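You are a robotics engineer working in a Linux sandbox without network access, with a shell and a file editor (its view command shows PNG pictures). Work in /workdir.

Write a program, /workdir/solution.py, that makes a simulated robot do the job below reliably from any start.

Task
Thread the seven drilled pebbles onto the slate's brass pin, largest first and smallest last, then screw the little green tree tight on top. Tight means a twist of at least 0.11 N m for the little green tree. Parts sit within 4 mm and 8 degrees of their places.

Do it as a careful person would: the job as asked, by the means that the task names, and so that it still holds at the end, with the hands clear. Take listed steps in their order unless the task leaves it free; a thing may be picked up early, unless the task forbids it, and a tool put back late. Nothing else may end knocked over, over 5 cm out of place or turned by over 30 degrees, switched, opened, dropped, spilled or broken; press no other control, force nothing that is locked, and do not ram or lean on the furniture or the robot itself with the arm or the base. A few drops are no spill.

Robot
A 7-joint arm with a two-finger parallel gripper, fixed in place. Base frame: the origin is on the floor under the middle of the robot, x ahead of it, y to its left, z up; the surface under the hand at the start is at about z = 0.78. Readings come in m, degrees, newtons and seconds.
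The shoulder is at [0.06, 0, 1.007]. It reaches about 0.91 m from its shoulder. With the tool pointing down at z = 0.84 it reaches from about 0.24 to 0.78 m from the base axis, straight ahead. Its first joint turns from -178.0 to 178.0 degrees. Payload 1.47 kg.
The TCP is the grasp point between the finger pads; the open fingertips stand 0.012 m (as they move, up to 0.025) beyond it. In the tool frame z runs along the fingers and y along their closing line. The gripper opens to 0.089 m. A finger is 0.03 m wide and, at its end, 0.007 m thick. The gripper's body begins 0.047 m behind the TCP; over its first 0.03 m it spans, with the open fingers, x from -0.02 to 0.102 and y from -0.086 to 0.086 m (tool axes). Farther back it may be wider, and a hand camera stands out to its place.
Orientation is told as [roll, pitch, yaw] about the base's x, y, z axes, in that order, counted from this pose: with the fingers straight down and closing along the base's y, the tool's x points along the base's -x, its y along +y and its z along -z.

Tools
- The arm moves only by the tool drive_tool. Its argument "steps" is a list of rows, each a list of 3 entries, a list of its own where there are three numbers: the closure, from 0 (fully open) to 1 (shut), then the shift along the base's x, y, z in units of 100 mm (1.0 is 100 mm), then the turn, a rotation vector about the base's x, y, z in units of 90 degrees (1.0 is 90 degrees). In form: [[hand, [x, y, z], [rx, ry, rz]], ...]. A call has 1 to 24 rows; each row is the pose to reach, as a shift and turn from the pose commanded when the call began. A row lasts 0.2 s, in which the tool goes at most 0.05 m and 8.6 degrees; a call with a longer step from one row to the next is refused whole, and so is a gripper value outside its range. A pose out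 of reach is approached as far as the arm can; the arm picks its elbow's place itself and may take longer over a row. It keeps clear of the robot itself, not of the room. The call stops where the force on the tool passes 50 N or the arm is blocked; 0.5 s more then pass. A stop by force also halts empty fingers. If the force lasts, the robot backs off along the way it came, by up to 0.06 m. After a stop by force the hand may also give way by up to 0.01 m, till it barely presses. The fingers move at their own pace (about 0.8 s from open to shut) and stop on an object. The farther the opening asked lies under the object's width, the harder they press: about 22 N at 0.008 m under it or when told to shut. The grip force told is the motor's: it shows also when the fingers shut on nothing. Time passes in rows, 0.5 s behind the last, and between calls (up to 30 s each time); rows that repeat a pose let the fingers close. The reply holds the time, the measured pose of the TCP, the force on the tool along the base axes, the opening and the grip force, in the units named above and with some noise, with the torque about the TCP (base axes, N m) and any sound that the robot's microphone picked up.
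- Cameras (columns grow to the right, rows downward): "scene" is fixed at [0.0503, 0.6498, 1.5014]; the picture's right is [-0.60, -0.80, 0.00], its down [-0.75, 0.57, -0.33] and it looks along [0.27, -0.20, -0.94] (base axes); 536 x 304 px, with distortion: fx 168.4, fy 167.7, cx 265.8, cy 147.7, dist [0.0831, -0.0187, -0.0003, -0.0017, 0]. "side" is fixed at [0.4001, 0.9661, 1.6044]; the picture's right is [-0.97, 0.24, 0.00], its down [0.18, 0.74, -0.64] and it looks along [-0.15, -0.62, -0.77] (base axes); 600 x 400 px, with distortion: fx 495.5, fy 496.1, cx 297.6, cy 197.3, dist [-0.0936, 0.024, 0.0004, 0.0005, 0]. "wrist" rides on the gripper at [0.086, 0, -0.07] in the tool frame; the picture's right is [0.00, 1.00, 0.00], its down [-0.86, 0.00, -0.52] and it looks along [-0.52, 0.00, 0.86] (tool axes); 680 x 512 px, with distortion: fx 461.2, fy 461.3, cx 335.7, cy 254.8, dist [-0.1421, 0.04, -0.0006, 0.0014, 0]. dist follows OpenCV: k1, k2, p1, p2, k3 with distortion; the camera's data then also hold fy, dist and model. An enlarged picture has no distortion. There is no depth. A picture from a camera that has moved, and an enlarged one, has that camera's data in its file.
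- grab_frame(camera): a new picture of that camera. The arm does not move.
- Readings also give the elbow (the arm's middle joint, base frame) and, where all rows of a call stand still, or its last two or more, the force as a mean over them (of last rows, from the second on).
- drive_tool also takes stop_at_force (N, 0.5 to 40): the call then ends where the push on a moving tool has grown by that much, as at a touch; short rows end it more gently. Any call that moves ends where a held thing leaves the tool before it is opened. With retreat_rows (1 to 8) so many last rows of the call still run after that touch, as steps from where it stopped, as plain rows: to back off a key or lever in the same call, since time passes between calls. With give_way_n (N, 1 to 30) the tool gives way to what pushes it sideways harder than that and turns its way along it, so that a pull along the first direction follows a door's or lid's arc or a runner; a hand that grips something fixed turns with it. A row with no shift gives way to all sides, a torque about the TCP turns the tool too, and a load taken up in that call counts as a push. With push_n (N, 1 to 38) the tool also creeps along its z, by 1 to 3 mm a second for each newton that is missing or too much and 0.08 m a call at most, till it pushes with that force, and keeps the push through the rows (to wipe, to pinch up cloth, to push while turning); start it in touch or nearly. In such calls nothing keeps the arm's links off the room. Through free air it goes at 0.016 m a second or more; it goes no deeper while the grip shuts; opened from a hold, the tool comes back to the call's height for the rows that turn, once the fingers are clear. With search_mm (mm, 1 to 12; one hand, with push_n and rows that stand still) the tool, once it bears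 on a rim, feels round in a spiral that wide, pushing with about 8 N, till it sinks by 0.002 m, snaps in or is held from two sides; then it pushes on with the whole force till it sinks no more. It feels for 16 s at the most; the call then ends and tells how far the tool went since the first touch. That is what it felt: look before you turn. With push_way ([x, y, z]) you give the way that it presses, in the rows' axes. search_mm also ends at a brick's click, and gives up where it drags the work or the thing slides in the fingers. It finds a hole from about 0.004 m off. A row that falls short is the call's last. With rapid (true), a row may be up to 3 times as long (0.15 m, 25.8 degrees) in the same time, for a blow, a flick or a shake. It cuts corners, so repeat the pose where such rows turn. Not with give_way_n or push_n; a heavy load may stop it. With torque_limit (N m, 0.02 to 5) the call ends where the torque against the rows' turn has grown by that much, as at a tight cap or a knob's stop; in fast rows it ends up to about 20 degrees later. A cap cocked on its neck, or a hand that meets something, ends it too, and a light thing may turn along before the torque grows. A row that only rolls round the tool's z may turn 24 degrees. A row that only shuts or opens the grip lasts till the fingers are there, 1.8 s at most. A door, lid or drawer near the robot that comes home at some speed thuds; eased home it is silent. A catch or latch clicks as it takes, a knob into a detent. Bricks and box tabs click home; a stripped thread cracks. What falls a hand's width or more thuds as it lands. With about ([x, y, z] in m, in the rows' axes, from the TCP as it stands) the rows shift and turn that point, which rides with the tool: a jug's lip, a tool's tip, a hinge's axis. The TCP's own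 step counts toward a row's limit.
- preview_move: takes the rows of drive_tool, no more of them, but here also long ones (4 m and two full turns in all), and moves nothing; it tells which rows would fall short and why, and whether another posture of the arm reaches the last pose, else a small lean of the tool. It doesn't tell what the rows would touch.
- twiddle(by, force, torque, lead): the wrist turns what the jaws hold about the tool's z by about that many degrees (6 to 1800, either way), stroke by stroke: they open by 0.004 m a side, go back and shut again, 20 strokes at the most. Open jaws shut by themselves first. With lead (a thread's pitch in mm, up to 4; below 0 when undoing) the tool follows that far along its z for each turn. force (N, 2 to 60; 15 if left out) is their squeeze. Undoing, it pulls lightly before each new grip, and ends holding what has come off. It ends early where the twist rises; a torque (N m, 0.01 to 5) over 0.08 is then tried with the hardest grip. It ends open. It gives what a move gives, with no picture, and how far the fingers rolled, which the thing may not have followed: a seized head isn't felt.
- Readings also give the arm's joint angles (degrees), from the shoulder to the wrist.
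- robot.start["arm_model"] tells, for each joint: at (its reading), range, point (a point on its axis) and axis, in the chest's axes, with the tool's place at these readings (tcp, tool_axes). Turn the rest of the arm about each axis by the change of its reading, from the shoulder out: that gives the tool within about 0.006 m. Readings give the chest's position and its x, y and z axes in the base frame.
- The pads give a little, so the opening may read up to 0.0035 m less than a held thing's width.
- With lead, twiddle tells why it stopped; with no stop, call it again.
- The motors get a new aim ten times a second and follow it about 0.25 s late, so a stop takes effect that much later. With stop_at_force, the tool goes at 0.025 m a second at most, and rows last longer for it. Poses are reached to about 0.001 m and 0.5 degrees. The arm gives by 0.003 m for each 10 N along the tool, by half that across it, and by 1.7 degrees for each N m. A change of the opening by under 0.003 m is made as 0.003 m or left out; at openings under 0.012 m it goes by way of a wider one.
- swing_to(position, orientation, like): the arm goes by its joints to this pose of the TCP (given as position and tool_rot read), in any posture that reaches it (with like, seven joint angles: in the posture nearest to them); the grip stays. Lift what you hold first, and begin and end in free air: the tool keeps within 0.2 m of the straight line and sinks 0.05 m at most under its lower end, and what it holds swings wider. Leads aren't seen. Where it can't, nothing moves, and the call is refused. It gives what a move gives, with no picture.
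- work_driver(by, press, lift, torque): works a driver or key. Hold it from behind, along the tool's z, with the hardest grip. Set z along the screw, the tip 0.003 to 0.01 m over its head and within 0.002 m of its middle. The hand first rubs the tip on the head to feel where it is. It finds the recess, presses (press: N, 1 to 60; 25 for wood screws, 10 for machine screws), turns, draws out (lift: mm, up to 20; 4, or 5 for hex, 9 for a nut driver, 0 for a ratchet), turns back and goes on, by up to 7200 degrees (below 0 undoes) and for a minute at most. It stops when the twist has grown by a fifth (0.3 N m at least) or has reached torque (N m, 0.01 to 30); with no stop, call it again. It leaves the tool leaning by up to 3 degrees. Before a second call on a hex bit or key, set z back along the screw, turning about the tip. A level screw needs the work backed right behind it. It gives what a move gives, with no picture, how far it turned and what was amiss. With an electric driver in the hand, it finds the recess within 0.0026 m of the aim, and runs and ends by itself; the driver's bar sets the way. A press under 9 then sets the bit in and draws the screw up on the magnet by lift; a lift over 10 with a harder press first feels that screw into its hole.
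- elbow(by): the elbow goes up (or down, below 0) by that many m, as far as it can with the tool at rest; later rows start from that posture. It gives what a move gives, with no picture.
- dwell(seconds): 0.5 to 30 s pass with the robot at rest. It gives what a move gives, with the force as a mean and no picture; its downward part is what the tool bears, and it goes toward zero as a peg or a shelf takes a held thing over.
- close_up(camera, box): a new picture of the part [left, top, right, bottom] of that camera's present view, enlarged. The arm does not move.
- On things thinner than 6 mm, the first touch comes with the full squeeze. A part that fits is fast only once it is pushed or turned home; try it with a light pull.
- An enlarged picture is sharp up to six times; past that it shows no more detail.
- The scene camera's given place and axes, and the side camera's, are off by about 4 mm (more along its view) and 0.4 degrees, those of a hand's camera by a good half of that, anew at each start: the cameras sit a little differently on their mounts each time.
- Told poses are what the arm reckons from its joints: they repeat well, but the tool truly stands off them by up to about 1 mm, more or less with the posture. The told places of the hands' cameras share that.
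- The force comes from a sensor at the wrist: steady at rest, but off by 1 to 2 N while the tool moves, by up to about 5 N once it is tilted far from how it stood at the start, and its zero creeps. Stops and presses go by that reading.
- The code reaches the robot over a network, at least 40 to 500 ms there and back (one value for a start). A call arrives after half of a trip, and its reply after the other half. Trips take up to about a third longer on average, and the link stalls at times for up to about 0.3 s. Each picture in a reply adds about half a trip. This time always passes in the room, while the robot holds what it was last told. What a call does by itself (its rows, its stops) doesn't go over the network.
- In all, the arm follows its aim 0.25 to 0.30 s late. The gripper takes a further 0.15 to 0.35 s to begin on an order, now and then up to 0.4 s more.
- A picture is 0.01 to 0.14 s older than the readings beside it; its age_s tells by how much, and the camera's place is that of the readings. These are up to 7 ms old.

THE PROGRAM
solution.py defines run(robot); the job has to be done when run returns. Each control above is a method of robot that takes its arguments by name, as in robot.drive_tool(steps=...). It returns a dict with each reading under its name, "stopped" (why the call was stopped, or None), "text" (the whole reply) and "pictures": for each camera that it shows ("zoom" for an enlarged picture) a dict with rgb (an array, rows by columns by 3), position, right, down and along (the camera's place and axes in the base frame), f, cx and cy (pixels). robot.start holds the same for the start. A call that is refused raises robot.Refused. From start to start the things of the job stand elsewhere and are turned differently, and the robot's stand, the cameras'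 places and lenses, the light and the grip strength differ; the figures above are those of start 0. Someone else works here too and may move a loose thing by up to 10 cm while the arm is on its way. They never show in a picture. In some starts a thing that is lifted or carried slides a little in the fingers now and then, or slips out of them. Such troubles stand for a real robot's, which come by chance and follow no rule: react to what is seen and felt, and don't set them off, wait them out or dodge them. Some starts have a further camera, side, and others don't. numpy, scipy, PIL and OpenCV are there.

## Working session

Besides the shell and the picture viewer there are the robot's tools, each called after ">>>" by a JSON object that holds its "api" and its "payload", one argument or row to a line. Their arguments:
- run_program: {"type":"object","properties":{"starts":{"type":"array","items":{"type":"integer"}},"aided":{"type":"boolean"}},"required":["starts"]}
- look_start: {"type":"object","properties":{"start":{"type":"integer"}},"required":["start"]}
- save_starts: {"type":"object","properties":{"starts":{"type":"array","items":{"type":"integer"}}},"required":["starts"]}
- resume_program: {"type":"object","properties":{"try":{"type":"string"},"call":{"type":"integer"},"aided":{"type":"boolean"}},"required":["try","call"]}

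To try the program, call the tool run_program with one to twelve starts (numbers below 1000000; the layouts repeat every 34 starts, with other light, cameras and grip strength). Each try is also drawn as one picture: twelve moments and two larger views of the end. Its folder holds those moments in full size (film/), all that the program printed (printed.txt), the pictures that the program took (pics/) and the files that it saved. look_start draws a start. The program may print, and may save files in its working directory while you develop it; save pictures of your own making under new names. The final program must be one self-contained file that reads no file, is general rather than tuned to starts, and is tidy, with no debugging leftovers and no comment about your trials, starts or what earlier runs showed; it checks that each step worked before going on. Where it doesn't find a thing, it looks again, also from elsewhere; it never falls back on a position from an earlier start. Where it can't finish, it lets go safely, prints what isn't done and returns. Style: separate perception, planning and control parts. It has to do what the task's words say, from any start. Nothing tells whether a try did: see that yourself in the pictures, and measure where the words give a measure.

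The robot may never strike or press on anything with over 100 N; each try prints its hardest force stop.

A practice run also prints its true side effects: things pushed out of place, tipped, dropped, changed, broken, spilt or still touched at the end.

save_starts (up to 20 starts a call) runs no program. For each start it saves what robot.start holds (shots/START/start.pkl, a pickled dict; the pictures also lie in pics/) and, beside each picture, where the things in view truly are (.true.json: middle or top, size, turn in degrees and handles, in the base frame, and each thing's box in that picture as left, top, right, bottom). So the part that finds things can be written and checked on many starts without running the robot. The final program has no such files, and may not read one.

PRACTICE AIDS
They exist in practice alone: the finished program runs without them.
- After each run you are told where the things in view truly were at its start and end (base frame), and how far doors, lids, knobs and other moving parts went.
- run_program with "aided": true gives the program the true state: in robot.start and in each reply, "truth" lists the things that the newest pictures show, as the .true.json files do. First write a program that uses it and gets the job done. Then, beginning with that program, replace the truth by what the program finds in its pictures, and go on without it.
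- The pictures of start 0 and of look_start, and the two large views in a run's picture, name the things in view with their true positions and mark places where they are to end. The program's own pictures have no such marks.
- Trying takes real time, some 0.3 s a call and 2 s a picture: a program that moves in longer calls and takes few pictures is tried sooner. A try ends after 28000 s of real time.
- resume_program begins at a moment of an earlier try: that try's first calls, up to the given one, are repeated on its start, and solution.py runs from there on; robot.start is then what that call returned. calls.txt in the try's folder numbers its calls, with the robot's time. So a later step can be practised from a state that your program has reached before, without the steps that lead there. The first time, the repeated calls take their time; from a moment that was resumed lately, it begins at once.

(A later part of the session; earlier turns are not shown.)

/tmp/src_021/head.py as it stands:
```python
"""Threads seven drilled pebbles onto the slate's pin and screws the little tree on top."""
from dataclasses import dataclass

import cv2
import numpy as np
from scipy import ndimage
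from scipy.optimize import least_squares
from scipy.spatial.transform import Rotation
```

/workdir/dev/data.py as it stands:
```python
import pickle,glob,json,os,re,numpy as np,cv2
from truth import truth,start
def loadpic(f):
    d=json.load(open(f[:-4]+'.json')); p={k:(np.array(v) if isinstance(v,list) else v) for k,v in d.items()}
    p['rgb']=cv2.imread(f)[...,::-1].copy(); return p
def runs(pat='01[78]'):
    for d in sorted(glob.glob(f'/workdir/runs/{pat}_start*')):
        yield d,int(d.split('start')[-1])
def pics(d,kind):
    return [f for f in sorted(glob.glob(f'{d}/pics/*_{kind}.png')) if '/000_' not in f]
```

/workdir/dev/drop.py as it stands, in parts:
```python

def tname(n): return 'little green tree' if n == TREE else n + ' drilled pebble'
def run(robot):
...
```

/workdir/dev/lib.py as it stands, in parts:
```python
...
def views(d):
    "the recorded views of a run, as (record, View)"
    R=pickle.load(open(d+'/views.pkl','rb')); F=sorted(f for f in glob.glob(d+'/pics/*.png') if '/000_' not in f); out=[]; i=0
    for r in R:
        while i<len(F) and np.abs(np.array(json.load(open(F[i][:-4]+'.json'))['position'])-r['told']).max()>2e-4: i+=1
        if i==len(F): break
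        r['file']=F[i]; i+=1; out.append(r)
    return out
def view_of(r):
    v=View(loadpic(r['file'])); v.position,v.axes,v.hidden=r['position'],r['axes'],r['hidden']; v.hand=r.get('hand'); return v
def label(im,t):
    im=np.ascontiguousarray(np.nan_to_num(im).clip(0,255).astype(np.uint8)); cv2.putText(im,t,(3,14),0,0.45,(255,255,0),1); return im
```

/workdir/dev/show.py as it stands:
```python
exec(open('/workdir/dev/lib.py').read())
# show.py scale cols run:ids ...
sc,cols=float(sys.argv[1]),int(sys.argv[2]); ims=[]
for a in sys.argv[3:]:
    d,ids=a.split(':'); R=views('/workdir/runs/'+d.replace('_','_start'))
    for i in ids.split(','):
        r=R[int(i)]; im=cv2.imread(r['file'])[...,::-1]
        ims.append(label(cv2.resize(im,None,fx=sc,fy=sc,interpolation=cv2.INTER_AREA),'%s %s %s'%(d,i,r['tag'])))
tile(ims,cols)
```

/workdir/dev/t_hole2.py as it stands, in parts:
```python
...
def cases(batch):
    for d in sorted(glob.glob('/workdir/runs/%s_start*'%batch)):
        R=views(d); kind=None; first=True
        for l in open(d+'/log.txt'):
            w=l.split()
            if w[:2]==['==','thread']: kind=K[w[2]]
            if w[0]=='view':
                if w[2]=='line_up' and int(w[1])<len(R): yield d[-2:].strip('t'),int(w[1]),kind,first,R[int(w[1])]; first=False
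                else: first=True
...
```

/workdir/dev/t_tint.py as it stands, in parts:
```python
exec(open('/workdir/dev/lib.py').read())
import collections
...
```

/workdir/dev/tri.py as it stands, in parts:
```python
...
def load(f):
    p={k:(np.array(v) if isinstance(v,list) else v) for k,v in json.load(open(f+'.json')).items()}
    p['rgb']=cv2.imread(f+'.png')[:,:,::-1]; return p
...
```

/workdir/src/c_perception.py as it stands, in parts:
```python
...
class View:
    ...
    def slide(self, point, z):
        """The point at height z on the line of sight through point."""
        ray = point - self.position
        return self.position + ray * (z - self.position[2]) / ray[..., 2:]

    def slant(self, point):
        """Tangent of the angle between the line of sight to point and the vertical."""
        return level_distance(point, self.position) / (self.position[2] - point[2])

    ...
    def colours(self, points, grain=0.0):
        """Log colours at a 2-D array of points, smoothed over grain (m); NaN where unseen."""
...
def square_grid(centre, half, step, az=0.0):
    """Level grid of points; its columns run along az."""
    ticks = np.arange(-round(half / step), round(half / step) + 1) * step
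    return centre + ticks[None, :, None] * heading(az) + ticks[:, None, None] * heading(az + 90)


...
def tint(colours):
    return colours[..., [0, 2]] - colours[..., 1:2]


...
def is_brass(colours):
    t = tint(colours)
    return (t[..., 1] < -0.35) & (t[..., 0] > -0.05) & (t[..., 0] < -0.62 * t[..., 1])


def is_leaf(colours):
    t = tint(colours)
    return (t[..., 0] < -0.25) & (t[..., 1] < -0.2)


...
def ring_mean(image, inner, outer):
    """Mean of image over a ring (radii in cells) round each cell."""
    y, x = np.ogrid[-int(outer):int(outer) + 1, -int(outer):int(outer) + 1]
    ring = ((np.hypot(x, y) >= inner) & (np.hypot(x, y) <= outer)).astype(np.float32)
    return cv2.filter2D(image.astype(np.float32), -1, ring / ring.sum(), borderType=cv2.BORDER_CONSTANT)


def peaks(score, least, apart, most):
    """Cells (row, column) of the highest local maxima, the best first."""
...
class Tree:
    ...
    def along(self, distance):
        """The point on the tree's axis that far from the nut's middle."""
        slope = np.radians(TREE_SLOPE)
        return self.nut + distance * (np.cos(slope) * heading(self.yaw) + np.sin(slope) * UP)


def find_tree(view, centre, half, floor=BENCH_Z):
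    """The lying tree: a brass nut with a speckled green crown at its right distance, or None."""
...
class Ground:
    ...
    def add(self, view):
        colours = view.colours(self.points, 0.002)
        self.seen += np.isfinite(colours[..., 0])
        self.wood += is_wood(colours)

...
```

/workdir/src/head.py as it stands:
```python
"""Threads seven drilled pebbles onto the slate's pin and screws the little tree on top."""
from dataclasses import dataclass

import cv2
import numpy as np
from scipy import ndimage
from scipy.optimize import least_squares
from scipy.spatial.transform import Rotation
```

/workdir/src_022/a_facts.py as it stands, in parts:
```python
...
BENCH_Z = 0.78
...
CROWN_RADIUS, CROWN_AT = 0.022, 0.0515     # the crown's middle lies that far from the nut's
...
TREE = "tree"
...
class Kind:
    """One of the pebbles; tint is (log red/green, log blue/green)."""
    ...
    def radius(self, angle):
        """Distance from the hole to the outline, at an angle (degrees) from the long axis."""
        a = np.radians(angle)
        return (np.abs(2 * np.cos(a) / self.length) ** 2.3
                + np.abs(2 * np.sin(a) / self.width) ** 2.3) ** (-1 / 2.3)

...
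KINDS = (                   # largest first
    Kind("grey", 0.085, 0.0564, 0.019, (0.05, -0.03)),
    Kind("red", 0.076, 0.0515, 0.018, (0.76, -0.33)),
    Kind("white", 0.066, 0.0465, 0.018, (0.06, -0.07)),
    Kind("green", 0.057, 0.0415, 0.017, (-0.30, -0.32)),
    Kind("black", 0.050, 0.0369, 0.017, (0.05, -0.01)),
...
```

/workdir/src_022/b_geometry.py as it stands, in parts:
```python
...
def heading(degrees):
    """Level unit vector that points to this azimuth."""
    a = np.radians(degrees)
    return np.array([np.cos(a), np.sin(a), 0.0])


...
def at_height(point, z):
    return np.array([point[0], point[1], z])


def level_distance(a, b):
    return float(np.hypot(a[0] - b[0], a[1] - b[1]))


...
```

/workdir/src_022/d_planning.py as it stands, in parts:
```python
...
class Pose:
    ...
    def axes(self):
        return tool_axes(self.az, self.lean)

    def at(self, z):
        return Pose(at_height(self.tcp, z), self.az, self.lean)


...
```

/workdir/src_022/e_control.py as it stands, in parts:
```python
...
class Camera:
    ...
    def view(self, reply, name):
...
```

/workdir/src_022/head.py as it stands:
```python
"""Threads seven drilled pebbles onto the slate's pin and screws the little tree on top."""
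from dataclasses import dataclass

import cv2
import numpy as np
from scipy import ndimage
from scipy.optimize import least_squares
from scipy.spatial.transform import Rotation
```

```bash
cd /workdir && grep -n -A28 -m1 "DROP black share 0.50" runs/025_start14/log.txt | cut -c1-190 | tail -12; grep -n -B16 -m1 "DROP green unseen" runs/025_start14/log.txt | cut -c1-200; python3 - <<'E'
import pickle
R=pickle.load(open('/workdir/runs/025_start14/views.pkl','rb'))
for i,r in enumerate(R): print(i,r['tag'],None if r['truth'] is None else len(r['truth']),end=' | ')
E
```

```text
178-   seen green [0.3685 0.2393 0.796 ] yaw 114 score 0.60 err [0.5 0.3] yaw -3 tilt 0 z 0.788
179-   cheapest 0.44
180-   grasp [0.3712 0.2332 0.8081] aside 77 lean 49 width 0.0415 [   9.  -11.    1.  134.   49.   78. -123.]
181-drive 148.5 [0.3714, 0.2336, 0.8584] [-0.1, 49.1, -66.0] F [0.4, 0.0, 0.6] M [-0.05, 0.02, 0.05] op 0.0577 q [12, 4, 1, 140, 56, 63, -140]    
182-drive 151.5 [0.3713, 0.2329, 0.8086] [0.0, 49.1, -66.0] F [0.7, 0.3, 0.5] M [-0.06, 0.04, 0.08] op 0.0577 q [12, 12, 2, 140, 60, 59, -147] {'stop_at_force': 6}   
183-drive 153.3 [0.3713, 0.2329, 0.8087] [-0.1, 49.1, -66.0] F [0.7, 0.6, 0.7] M [-0.08, 0.04, 0.09] op 0.0416 q [12, 12, 2, 140, 60, 59, -147]    
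184-drive 155.5 [0.3709, 0.2332, 0.9897] [-0.1, 49.1, -66.0] F [0.7, 0.2, -0.5] M [-0.04, 0.04, 0.07] op 0.0416 q [10, -11, 0, 134, 49, 78, -123]    
185-   route 2
186-swing 157.9 [0.3519, 0.2818, 1.0063] [-23.7, 6.0, -116.7] F [0.1, 0.0, -0.8] M [0.0, 0.0, 0.01] op 0.0416 q [29, -9, 2, 121, 24, 77, -41] [ 31.  -9.   0. 121.  24.  77. -41.]   
187-swing 160.3 [0.3317, 0.3308, 1.0004] [0.0, 0.9, -166.1] F [0.3, 0.0, -1.1] M [0.01, 0.04, 0.0] op 0.0416 q [47, -10, 4, 122, 0, 67, 37] [ 51. -10.  -0. 122.  -1.  67.  37.]   
188-drive 162.5 [0.302, 0.4049, 1.0001] [0.0, 0.8, -165.8] F [0.1, 0.1, -0.1] M [-0.01, 0.01, 0.01] op 0.0889 q [50, -1, 9, 113, 0, 68, 45]    SOUND thud
189-   route 1
176-drive 147.1 [0.3725, 0.2345, 0.8683] [-0.1, 49.1, -66.0] F [0.6, 0.5, 0.4] M [-0.07, 0.04, 0.1] op 0.0577 q [12, 3, 1, 140, 56, 64, -138] {'stop_at_force': 6}   
177-view 25 look_again 147.1 drift [ 0.  -0.   0.2]
178-   seen green [0.3685 0.2393 0.796 ] yaw 114 score 0.60 err [0.5 0.3] yaw -3 tilt 0 z 0.788
179-   cheapest 0.44
180-   grasp [0.3712 0.2332 0.8081] aside 77 lean 49 width 0.0415 [   9.  -11.    1.  134.   49.   78. -123.]
181-drive 148.5 [0.3714, 0.2336, 0.8584] [-0.1, 49.1, -66.0] F [0.4, 0.0, 0.6] M [-0.05, 0.02, 0.05] op 0.0577 q [12, 4, 1, 140, 56, 63, -140]    
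182-drive 151.5 [0.3713, 0.2329, 0.8086] [0.0, 49.1, -66.0] F [0.7, 0.3, 0.5] M [-0.06, 0.04, 0.08] op 0.0577 q [12, 12, 2, 140, 60, 59, -147] {'stop_at_force': 6}   
183-drive 153.3 [0.3713, 0.2329, 0.8087] [-0.1, 49.1, -66.0] F [0.7, 0.6, 0.7] M [-0.08, 0.04, 0.09] op 0.0416 q [12, 12, 2, 140, 60, 59, -147]    
184-drive 155.5 [0.3709, 0.2332, 0.9897] [-0.1, 49.1, -66.0] F [0.7, 0.2, -0.5] M [-0.04, 0.04, 0.07] op 0.0416 q [10, -11, 0, 134, 49, 78, -123]    
185-   route 2
186-swing 157.9 [0.3519, 0.2818, 1.0063] [-23.7, 6.0, -116.7] F [0.1, 0.0, -0.8] M [0.0, 0.0, 0.01] op 0.0416 q [29, -9, 2, 121, 24, 77, -41] [ 31.  -9.   0. 121.  24.  77. -41.]   
187-swing 160.3 [0.3317, 0.3308, 1.0004] [0.0, 0.9, -166.1] F [0.3, 0.0, -1.1] M [0.01, 0.04, 0.0] op 0.0416 q [47, -10, 4, 122, 0, 67, 37] [ 51. -10.  -0. 122.  -1.  67.  37.]   
188-drive 162.5 [0.302, 0.4049, 1.0001] [0.0, 0.8, -165.8] F [0.1, 0.1, -0.1] M [-0.01, 0.01, 0.01] op 0.0889 q [50, -1, 9, 113, 0, 68, 45]    SOUND thud
189-   route 1
190-swing 164.2 [0.2984, 0.3288, 1.095] [0.3, 31.3, -125.7] F [0.5, -0.1, 0.4] M [0.0, 0.07, 0.04] op 0.0889 q [53, -38, 1, 141, 1, 45, -1] [ 54. -38.  -0. 141.  -0.  45.   0.]   
191-view 26 look 164.2 drift [-0.1  0.  -0.2]
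192:DROP green unseen
0 overviews 9 | 1 overviews 10 | 2 overviews 16 | 3 overviews 11 | 4 overviews 12 | 5 overviews 16 | 6 sight_pin 12 | 7 sight_pin 16 | 8 sight_pin 16 | 9 sight_pin 16 | 10 sight_pin 16 | 11 sight_pin 12 | 12 look_again 16 | 13 look_again 16 | 14 look 16 | 15 run 16 | 16 look_again 14 | 17 look_again 16 | 18 look 13 | 19 run 10 | 20 look_again 16 | 21 look_again 16 | 22 look 13 | 23 run 14 | 24 look_again 12 | 25 look_again 14 | 26 look 0 | 27 look_again 0 | 28 look_again 0 | 29 look 0 | 30 look_again 0 | 31 look_again 0 | 32 look 0 | 33 look_again 0 | 34 look_again 0 | 35 look 0 | 36 look_again 0 | 37 look_again 0 | 38 look 0 | 39 look_again 0 | 40 look_again 0 | 41 look 0 | 42 look_again 0 | 43 look_again 0 | 44 look 0 | 45 look_again 0 | 46 look_again 0 | 47 look 0 | 
```

```bash
cd /workdir && python3 dev/show.py 0.6 3 025_0:55,56,75,76 025_10:49 025_28:23,38,59 022_21:78 ; tail -3 runs/025_start10/log.txt | cut -c1-100; grep -c view runs/025_start10/log.txt
```

```text
NOTFOUND black
drive 433.6 [0.3589, 0.4989, 0.995] [-0.1, 31.2, -121.1] F [0.1, -0.5, 0.1] M [0.06, -0.02, 0.01] op
drive 434.9 [0.359, 0.4989, 1.0405] [-0.1, 31.2, -121.1] F [0.3, -0.6, 0.1] M [0.07, 0.01, 0.03] op 
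57
```

View /workdir/dev/a.jpg

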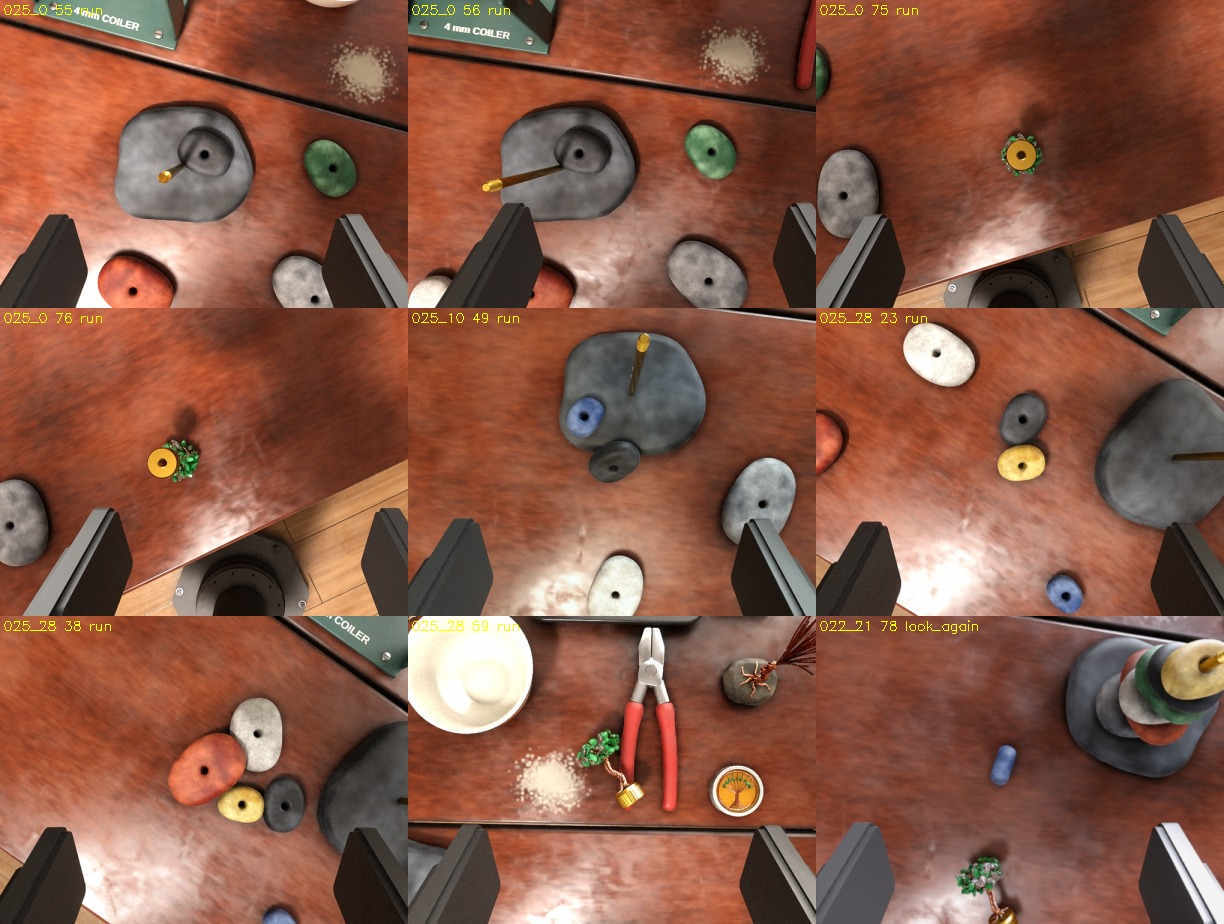

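```bash
cd /workdir && cat > dev/cases.py <<'E'
exec(open('/workdir/dev/lib.py').read())
def tname(n): return 'little green tree' if n==TREE else n+' drilled pebble'
def all_views(batches,tags):
    for d in sorted(sum([glob.glob('/workdir/runs/%s_start*'%b) for b in batches],[])):
        T={}
        for i,r in enumerate(views(d)):
            for t in r['truth'] or []: T[t['name']]=t
            if r['tag'] in tags and r['truth']: yield d.split('/')[-1].replace('start','')+':%d'%i,r,{t['name']:t for t in r['truth']},dict(T)
def middle(v,z=BENCH_Z+0.016):
    return v.slide(v.position+v.axes[:,2],z)
E
cat > dev/t_tree2.py <<'E'
exec(open('/workdir/dev/cases.py').read())
orig=centre_tree
def feats(view,tree):
    points = square_grid(tree.nut, 0.028, 0.0004)
    brass = ndimage.binary_opening(is_brass(view.colours(points, 0.0002)), np.ones((4, 4)))
    blobs, count = ndimage.label(ndimage.binary_closing(brass, np.ones((6, 6))))
    crown = square_grid(tree.along(CROWN_AT), 0.032, 0.0004)
    leaves = crown[is_leaf(view.colours(crown, 0.0002))]
    if not count or len(leaves)<200: return (0,0,0,0,0)
    nut = points[blobs == 1 + np.bincount(blobs.ravel())[1:].argmax()]
    way, side = heading(tree.yaw), heading(tree.yaw + 90)
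    ext=lambda p,w: round(float(np.ptp(np.percentile(p@w,(1,99)))*1000))
    return round(len(nut)*0.16),ext(nut,side),round(len(leaves)*0.16),ext(leaves,side),ext(leaves,way)
out=[]
for n,r,now,T in all_views(['021','022'],('overviews','views_round','look_again')):
    v=view_of(r); far=r['tag']!='look_again'
    t=find_tree(v,v.position if far else middle(v),0.38 if far else 0.13)
    if t is None: continue
    tt=T.get(tname(TREE)); ok=tt is not None and level_distance(t.place,tt['centre'])<0.02
    out.append((ok,far,round(t.score,2),feats(v,t),round(v.slant(t.place),2),round(float(v.position[2]),2),n))
pickle.dump(out,open('/workdir/dev/tree2.pkl','wb'))
for far in (0,1):
    A=np.array([[o[2],*o[3]] for o in out if o[0] and o[1]==far]); print('true far',far,len(A)); print(np.percentile(A,(0,2,10,50,90,98,100),axis=0))
for o in sorted(out):
    if not o[0]: print(o)
E
time python3 dev/t_tree2.py
```

```text
true far 0 46
[[  0.45  121.     17.    228.     23.     18.   ]
 [  0.468 138.1    17.    275.7    27.5    20.7  ]
 [  0.72  250.5    22.    355.5    36.5    21.   ]
 [  0.895 345.5    23.    439.5    38.     24.   ]
 [  0.99  466.     25.    608.5    40.     35.5  ]
 [  1.    505.6    26.    699.9    42.2    42.8  ]
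 [  1.    538.     26.    762.     44.     50.   ]]
true far 1 56
[[  0.31  227.     22.    120.     23.     20.   ]
 [  0.5   295.2    22.1   161.8    24.1    20.   ]
 [  0.745 304.     23.    290.5    31.     21.   ]
 [  0.89  350.     24.    401.5    38.     23.   ]
 [  0.995 400.5    26.    539.     40.     33.5  ]
 [  1.    420.4    27.    581.4    41.     36.   ]
 [  1.    428.     28.    679.     44.     36.   ]]
(False, False, 0.25, (478, 37, 436, 31, 34), np.float64(0.51), 1.1, '022_9:18')
(False, False, 0.31, (740, 40, 494, 48, 24), np.float64(0.2), 1.1, '022_25:39')
(False, False, 0.37, (888, 35, 917, 49, 24), np.float64(0.92), 0.93, '022_25:40')
(False, False, 0.43, (395, 27, 846, 48, 27), np.float64(0.36), 0.93, '022_25:42')
(False, False, 0.47, (413, 25, 890, 41, 34), np.float64(0.16), 1.1, '022_17:37')
(False, False, 0.59, (228, 19, 623, 33, 45), np.float64(0.82), 0.98, '022_9:19')
(False, False, 0.83, (1318, 35, 981, 40, 35), np.float64(0.26), 0.98, '022_17:38')
(False, True, 0.27, (867, 55, 337, 38, 21), np.float64(0.49), 1.2, '022_17:77')
(False, True, 0.46, (564, 20, 740, 39, 33), np.float64(0.08), 1.2, '022_17:50')
real	0m33.543s
user	0m31.090s
sys	0m3.397s
```

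```bash
cd /workdir && cat > dev/stray.py <<'E'
@dataclass
class Stray:
    place: np.ndarray
    yaw: float
    length: float
    width: float
    score: float

def find_stray_pebbles(view, centre, half, kind):
    step = 0.0015
    points = square_grid(at_height(centre, BENCH_Z + 0.018), half, step)
    colours = view.colours(points, 0.0005)
    down, across = np.gradient(np.dstack([colours.mean(axis=2), 2.5 * tint(colours)]), axis=(0, 1))
    slope = across + 1j * down
    edges = np.nan_to_num((slope ** 2).sum(axis=2) / ((np.abs(slope) ** 2).sum(axis=2) + C0 ** 2)).astype(np.complex64)
    around = np.exp(1j * np.radians(np.arange(0, 360, 5)))
    best, shape = np.zeros(edges.shape, np.float32), np.zeros(edges.shape + (3,))
    for length in kind.length * np.array([0.86, 0.93, 1.0, 1.08]):
        for width in np.linspace(kind.height, 1.08 * kind.width, 7):
            rim = around * Kind("", length, width, 0, ()).radius(np.arange(0, 360, 5)) / step
            for yaw in range(0, 180, 10):
                turned = rim * np.exp(1j * np.radians(yaw))
                along = np.roll(turned, 1) - np.roll(turned, -1)
                kernel = np.zeros((65, 65), np.complex64)
                np.add.at(kernel, (np.round(turned.imag).astype(int) + 32, np.round(turned.real).astype(int) + 32),
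                          -along ** 2 / np.abs(along) / np.abs(along).sum())
                fit = cv2.filter2D(edges.real, -1, kernel.real) + cv2.filter2D(edges.imag, -1, kernel.imag)
                shape[fit > best] = yaw, length, width
                best = np.maximum(best, fit)
    off = np.min([np.linalg.norm(tint(colours) - fade * np.array(kind.tint), axis=2) for fade in (1, 0.8, 0.6)], axis=0)
    score = best * ring_mean(off < 0.22, 0, 5)
    return [Stray(points[cell], *shape[cell], float(score[cell])) for cell in peaks(score, 0.25, 10, 8)]
E
cat > dev/t_stray.py <<'E'
exec(open('/workdir/dev/cases.py').read()); exec(open('/workdir/dev/stray.py').read())
import time
K={k.name:k for k in KINDS}
C=[('025_0',54,'black'),('025_0',55,'black'),('025_0',56,'black'),('025_10',48,'black'),('025_10',49,'black'),('025_10',49,'blue'),('025_28',22,'yellow'),('025_28',23,'yellow'),('025_28',37,'red'),('025_28',38,'red'),('022_21',77,'blue'),('022_21',78,'blue'),('022_21',81,'blue'),('022_21',81,'red'),('025_28',59,'red'),('025_28',59,'yellow'),('025_28',59,'black')]
for C0 in (0.04,0.08):
  print('C0',C0)
  for d,i,k in C:
    r=views('/workdir/runs/'+d.replace('_','_start'))[i]; v=view_of(r); t0=time.time()
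    S=find_stray_pebbles(v,v.position,0.3 if v.position[2]>1.15 else 0.13,K[k])
    T={t['name']:t for t in r['truth']}
    def who(s):
        n=min(T,key=lambda n:level_distance(T[n]['centre'],s.place)); dd=level_distance(T[n]['centre'],s.place)
        return '%s%.0f'%(n[:6],dd*1000) if dd<0.03 else '-'
    print(d,i,k,'%.1fs'%(time.time()-t0),' '.join('%s:%.2f(%.0fx%.0f)'%(who(s),s.score,s.length*1000,s.width*1000) for s in S))
E
python3 dev/t_stray.py
```

```text
C0 0.04
025_0 54 black 7.4s black 3:0.76(54x40) -:0.64(50x17) grey d25:0.60(54x36) grey d25:0.58(43x17) -:0.54(43x21) bead d30:0.53(54x17) -:0.50(50x32) -:0.49(54x17)
025_0 55 black 1.4s black 3:0.73(54x40) -:0.63(47x17) -:0.59(50x17) -:0.55(50x25) -:0.49(54x36) -:0.48(54x40) -:0.47(50x25) -:0.44(43x17)
025_0 56 black 1.4s black 3:0.72(54x40) -:0.64(50x17) -:0.64(54x17) -:0.58(50x21) grey d28:0.56(47x32) -:0.52(50x21) -:0.48(47x40) slate 24:0.47(54x17)
025_10 48 black 7.5s black 1:0.86(47x32) white 3:0.63(54x40) -:0.61(50x28) -:0.61(54x21) grey d23:0.60(50x40) -:0.59(54x32) grey d24:0.57(47x32) -:0.56(54x25)
025_10 49 black 1.6s black 1:0.84(47x32) white 18:0.64(54x36) grey d23:0.63(50x40) -:0.57(54x25) -:0.52(50x36) -:0.52(47x32) -:0.50(50x32) blue d22:0.49(47x17)
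025_10 49 blue 1.6s blue d2:0.96(38x29) grey d27:0.55(33x16) grey d28:0.52(38x27) -:0.51(38x27) -:0.47(38x25) -:0.46(38x20) -:0.46(38x20) -:0.43(30x18)
025_28 22 yellow 7.8s yellow1:0.86(42x31) -:0.63(45x16) -:0.59(45x16) -:0.57(39x16) -:0.55(42x16) little28:0.44(36x25) -:0.42(36x28) -:0.42(42x25)
025_28 23 yellow 1.5s yellow0:0.92(42x31)
025_28 37 red 7.4s red dr1:0.78(76x49) -:0.75(82x18) -:0.63(65x49) -:0.62(82x18) -:0.60(71x18) -:0.58(71x18) -:0.56(65x18) -:0.55(76x18)
025_28 38 red 1.5s red dr2:0.82(76x49) -:0.51(71x18) -:0.45(82x18) white 28:0.44(82x56) yellow27:0.42(82x18) -:0.40(65x18) yellow28:0.40(82x31) -:0.39(71x18)
022_21 77 blue 7.5s blue d3:0.68(38x25) -:0.61(38x20) -:0.56(38x18) -:0.53(38x27) -:0.53(38x18) -:0.50(30x16) -:0.47(35x18) -:0.43(38x18)
022_21 78 blue 1.5s blue d1:0.93(38x20) black 28:0.59(38x16) -:0.58(38x16) slate 25:0.58(38x18) -:0.58(38x27) -:0.48(38x23) -:0.45(38x29)
022_21 81 blue 7.4s blue d2:0.95(38x20) -:0.64(38x23) -:0.62(38x16) black 28:0.62(38x18) -:0.61(38x18) -:0.61(38x20) -:0.60(33x18) -:0.57(38x25)
022_21 81 red 7.3s -:0.78(82x18) -:0.60(82x18) -:0.55(76x18) slate 27:0.54(65x18) -:0.53(71x24) -:0.51(71x24) -:0.51(71x18) -:0.51(71x18)
025_28 59 red 1.5s -:0.75(71x24) -:0.73(82x18) -:0.58(82x18) -:0.58(82x18) -:0.57(76x18) -:0.57(82x18) -:0.57(65x18) -:0.56(65x18)
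025_28 59 yellow 1.5s -:0.39(45x16) little30:0.26(39x16)
025_28 59 black 1.5s -:0.67(47x25) -:0.49(54x25) -:0.49(50x21) -:0.42(54x40) -:0.41(54x17) -:0.28(54x21)
C0 0.08
025_0 54 black 7.3s black 3:0.66(54x40) -:0.61(43x17) grey d25:0.55(50x40) grey d17:0.53(54x40) -:0.50(47x21) -:0.46(54x21) -:0.45(54x17) yellow12:0.45(43x25)
025_0 55 black 1.5s black 3:0.65(54x40) -:0.60(43x17) -:0.51(50x25) -:0.43(54x36) -:0.43(54x40) slate 6:0.43(54x17) -:0.39(43x17) -:0.37(54x36)
025_0 56 black 1.4s black 3:0.65(54x40) -:0.61(50x17) -:0.49(50x21) grey d28:0.49(47x32) -:0.43(54x40) slate 24:0.41(54x17) -:0.39(50x32) -:0.25(54x21)
025_10 48 black 7.3s black 1:0.81(47x32) white 11:0.57(54x40) grey d24:0.57(50x40) -:0.56(54x21) -:0.55(54x32) -:0.54(54x32) grey d23:0.51(50x36) -:0.48(54x17)
025_10 49 black 1.5s black 1:0.80(47x32) white 18:0.59(54x36) grey d23:0.58(50x40) -:0.50(54x25) -:0.48(54x32) -:0.47(50x25) -:0.44(54x21) -:0.43(54x17)
025_10 49 blue 1.5s blue d2:0.93(38x29) grey d27:0.48(33x16) -:0.46(38x27) -:0.41(38x23) -:0.40(35x16) -:0.40(38x18) -:0.39(38x20) black 18:0.37(30x16)
025_28 22 yellow 7.3s yellow1:0.84(42x31) -:0.54(42x16) -:0.52(45x16) -:0.48(45x19) -:0.47(45x16) little28:0.42(36x25) -:0.40(42x25) -:0.34(45x16)
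025_28 23 yellow 1.5s yellow0:0.91(42x31)
025_28 37 red 7.3s -:0.73(82x18) red dr1:0.73(76x49) -:0.58(65x49) -:0.55(76x18) -:0.51(82x18) -:0.50(65x18) -:0.46(82x18) -:0.46(71x18)
025_28 38 red 1.5s red dr2:0.79(76x49) -:0.46(65x18) white 28:0.37(82x56) yellow28:0.36(82x31) yellow24:0.35(82x43) yellow24:0.33(82x43) -:0.33(82x18) -:0.33(76x18)
022_21 77 blue 7.3s blue d3:0.66(38x25) -:0.53(38x23) -:0.50(38x18) -:0.47(35x16) -:0.47(38x29) -:0.42(38x16) -:0.40(38x18) -:0.31(35x16)
022_21 78 blue 1.5s blue d1:0.92(38x20) slate 25:0.55(38x18) -:0.52(38x27) black 28:0.51(38x16) -:0.50(38x16) -:0.47(38x23) -:0.44(38x23)
022_21 81 blue 7.3s blue d2:0.94(38x20) -:0.59(38x16) -:0.56(38x20) -:0.55(38x18) -:0.53(38x25) black 27:0.52(35x18) -:0.50(33x18) -:0.49(38x25)
022_21 81 red 7.3s -:0.75(82x18) -:0.58(82x18) slate 27:0.49(65x18) -:0.47(71x18) -:0.45(71x24) -:0.45(71x18) -:0.44(65x24) -:0.43(71x24)
025_28 59 red 1.4s -:0.71(71x24) -:0.64(82x18) -:0.55(71x18) -:0.53(82x18) -:0.52(82x18) -:0.51(65x18) -:0.51(76x18) -:0.47(82x18)
025_28 59 yellow 1.4s -:0.35(45x16)
025_28 59 black 1.5s -:0.65(54x25) -:0.44(50x21) -:0.44(54x17) -:0.42(54x21) -:0.34(54x40) -:0.28(54x17)<string>:15: RuntimeWarning: invalid value encountered in divide
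```

```bash
cd /workdir && python3 - <<'E'
s=open('dev/stray.py').read()
s=s.replace('''rim = around * Kind("", length, width, 0, ()).radius(np.arange(0, 360, 5)) / step''','''rim = (length * around.real + 1j * width * around.imag) / 2 / step''')
s=s.replace("    best, shape =","    around /= (np.abs(around.real) ** 2.3 + np.abs(around.imag) ** 2.3) ** (1 / 2.3)\n    best, shape =")
s=s.replace("-along ** 2 / np.abs(along) / np.abs(along).sum())","-(along / np.abs(along)) ** 2 / len(rim))")
s=s.replace("step = 0.0015","step = STEP").replace("range(0, 180, 10)","range(0, 180, 12)")
open('dev/stray.py','w').write(s)
t=open('dev/t_stray.py').read().replace("for C0 in (0.04,0.08):\n  print('C0',C0)","for C0,STEP in ((0.04,0.0015),(0.05,0.002)):\n  print('C0',C0)").replace("for s in S))","for s in S[:4]))")
open('dev/t_stray.py','w').write(t)
E
python3 dev/t_stray.py 2>&1 | grep -v Warn
```

```text
C0 0.04
025_0 54 black 6.1s black 3:0.75(54x40) grey d25:0.60(54x36) grey d17:0.56(54x40) -:0.55(43x17)
025_0 55 black 1.2s black 3:0.71(54x40) slate 7:0.56(54x17) -:0.55(47x17) -:0.53(50x17)
025_0 56 black 1.2s black 3:0.71(54x40) -:0.57(54x17) grey d29:0.56(43x32) -:0.52(47x21)
025_10 48 black 6.0s black 1:0.88(47x32) white 3:0.64(54x40) grey d24:0.62(47x40) -:0.57(50x32)
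025_10 49 black 1.2s black 2:0.86(50x36) grey d23:0.63(50x40) white 19:0.62(50x36) -:0.53(50x28)
025_10 49 blue 1.2s blue d2:0.96(38x29) -:0.53(38x27) grey d28:0.50(38x27) -:0.48(38x25)
025_28 22 yellow 5.9s yellow1:0.85(42x31) -:0.53(45x19) -:0.50(36x16) -:0.49(36x16)
025_28 23 yellow 1.2s yellow0:0.91(42x31)
025_28 37 red 5.9s red dr1:0.75(76x49) -:0.61(65x49) -:0.57(82x18) -:0.53(65x18)
025_28 38 red 1.2s red dr2:0.78(76x49) -:0.43(65x18) white 26:0.43(82x56) -:0.39(65x18)
022_21 77 blue 5.9s blue d3:0.68(38x27) -:0.56(33x23) -:0.52(38x29) -:0.51(33x16)
022_21 78 blue 1.2s blue d1:0.94(35x18) black 30:0.54(33x16) black 26:0.54(38x16) -:0.53(38x27)
022_21 81 blue 5.9s blue d2:0.95(38x20) -:0.62(38x20) black 29:0.57(38x18) -:0.57(38x27)
022_21 81 red 5.8s -:0.59(82x18) -:0.52(71x24) -:0.49(76x31) -:0.47(82x18)
025_28 59 red 1.1s -:0.66(65x31) -:0.57(71x18) pliers9:0.56(76x18) -:0.54(71x18)
025_28 59 yellow 1.1s -:0.32(45x19)
025_28 59 black 1.1s -:0.64(54x25) -:0.45(43x17) -:0.44(50x21) -:0.40(54x25)
C0 0.05
025_0 54 black 4.9s black 2:0.71(54x40) grey d29:0.60(47x32) grey d17:0.56(54x40) -:0.53(47x21)
025_0 55 black 0.9s black 0:0.71(47x36) -:0.54(47x21) -:0.52(50x17) -:0.50(43x21)
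025_0 56 black 0.9s black 5:0.70(43x36) grey d28:0.58(43x32) -:0.53(47x21) -:0.47(47x21)
025_10 48 black 5.3s black 1:0.87(47x32) white 14:0.61(50x40) grey d24:0.60(47x40) -:0.59(54x32)
025_10 49 black 0.9s black 3:0.82(50x36) grey d23:0.63(50x40) white 16:0.63(43x36) -:0.53(50x28)
025_10 49 blue 0.9s blue d2:0.94(38x29) grey d29:0.52(38x29) -:0.50(38x27) -:0.46(38x23)
025_28 22 yellow 5.2s yellow1:0.87(42x31) -:0.50(42x19) -:0.46(39x16) -:0.45(45x22)
025_28 23 yellow 0.9s yellow1:0.88(42x31)
025_28 37 red 5.2s red dr2:0.75(76x49) -:0.60(71x49) -:0.56(82x18) -:0.47(82x24)
025_28 38 red 0.9s red dr4:0.84(71x49) -:0.46(65x18) -:0.41(71x18) -:0.39(65x49)
022_21 77 blue 5.2s blue d2:0.66(38x25) -:0.55(38x23) -:0.53(38x27) -:0.48(33x16)
022_21 78 blue 0.9s blue d1:0.82(38x18) -:0.53(35x20) slate 25:0.51(38x16) -:0.50(38x23)
022_21 81 blue 5.2s blue d1:0.84(38x20) -:0.60(38x20) -:0.57(38x23) black 29:0.54(33x18)
022_21 81 red 5.2s -:0.52(82x18) -:0.52(71x31) -:0.48(76x31) -:0.47(82x18)
025_28 59 red 0.9s -:0.69(65x31) -:0.54(71x18) -:0.51(71x31) -:0.47(65x18)
025_28 59 yellow 0.9s -:0.26(45x19)
025_28 59 black 0.9s -:0.66(54x25) -:0.45(54x40) -:0.44(50x21) -:0.41(43x17)
```

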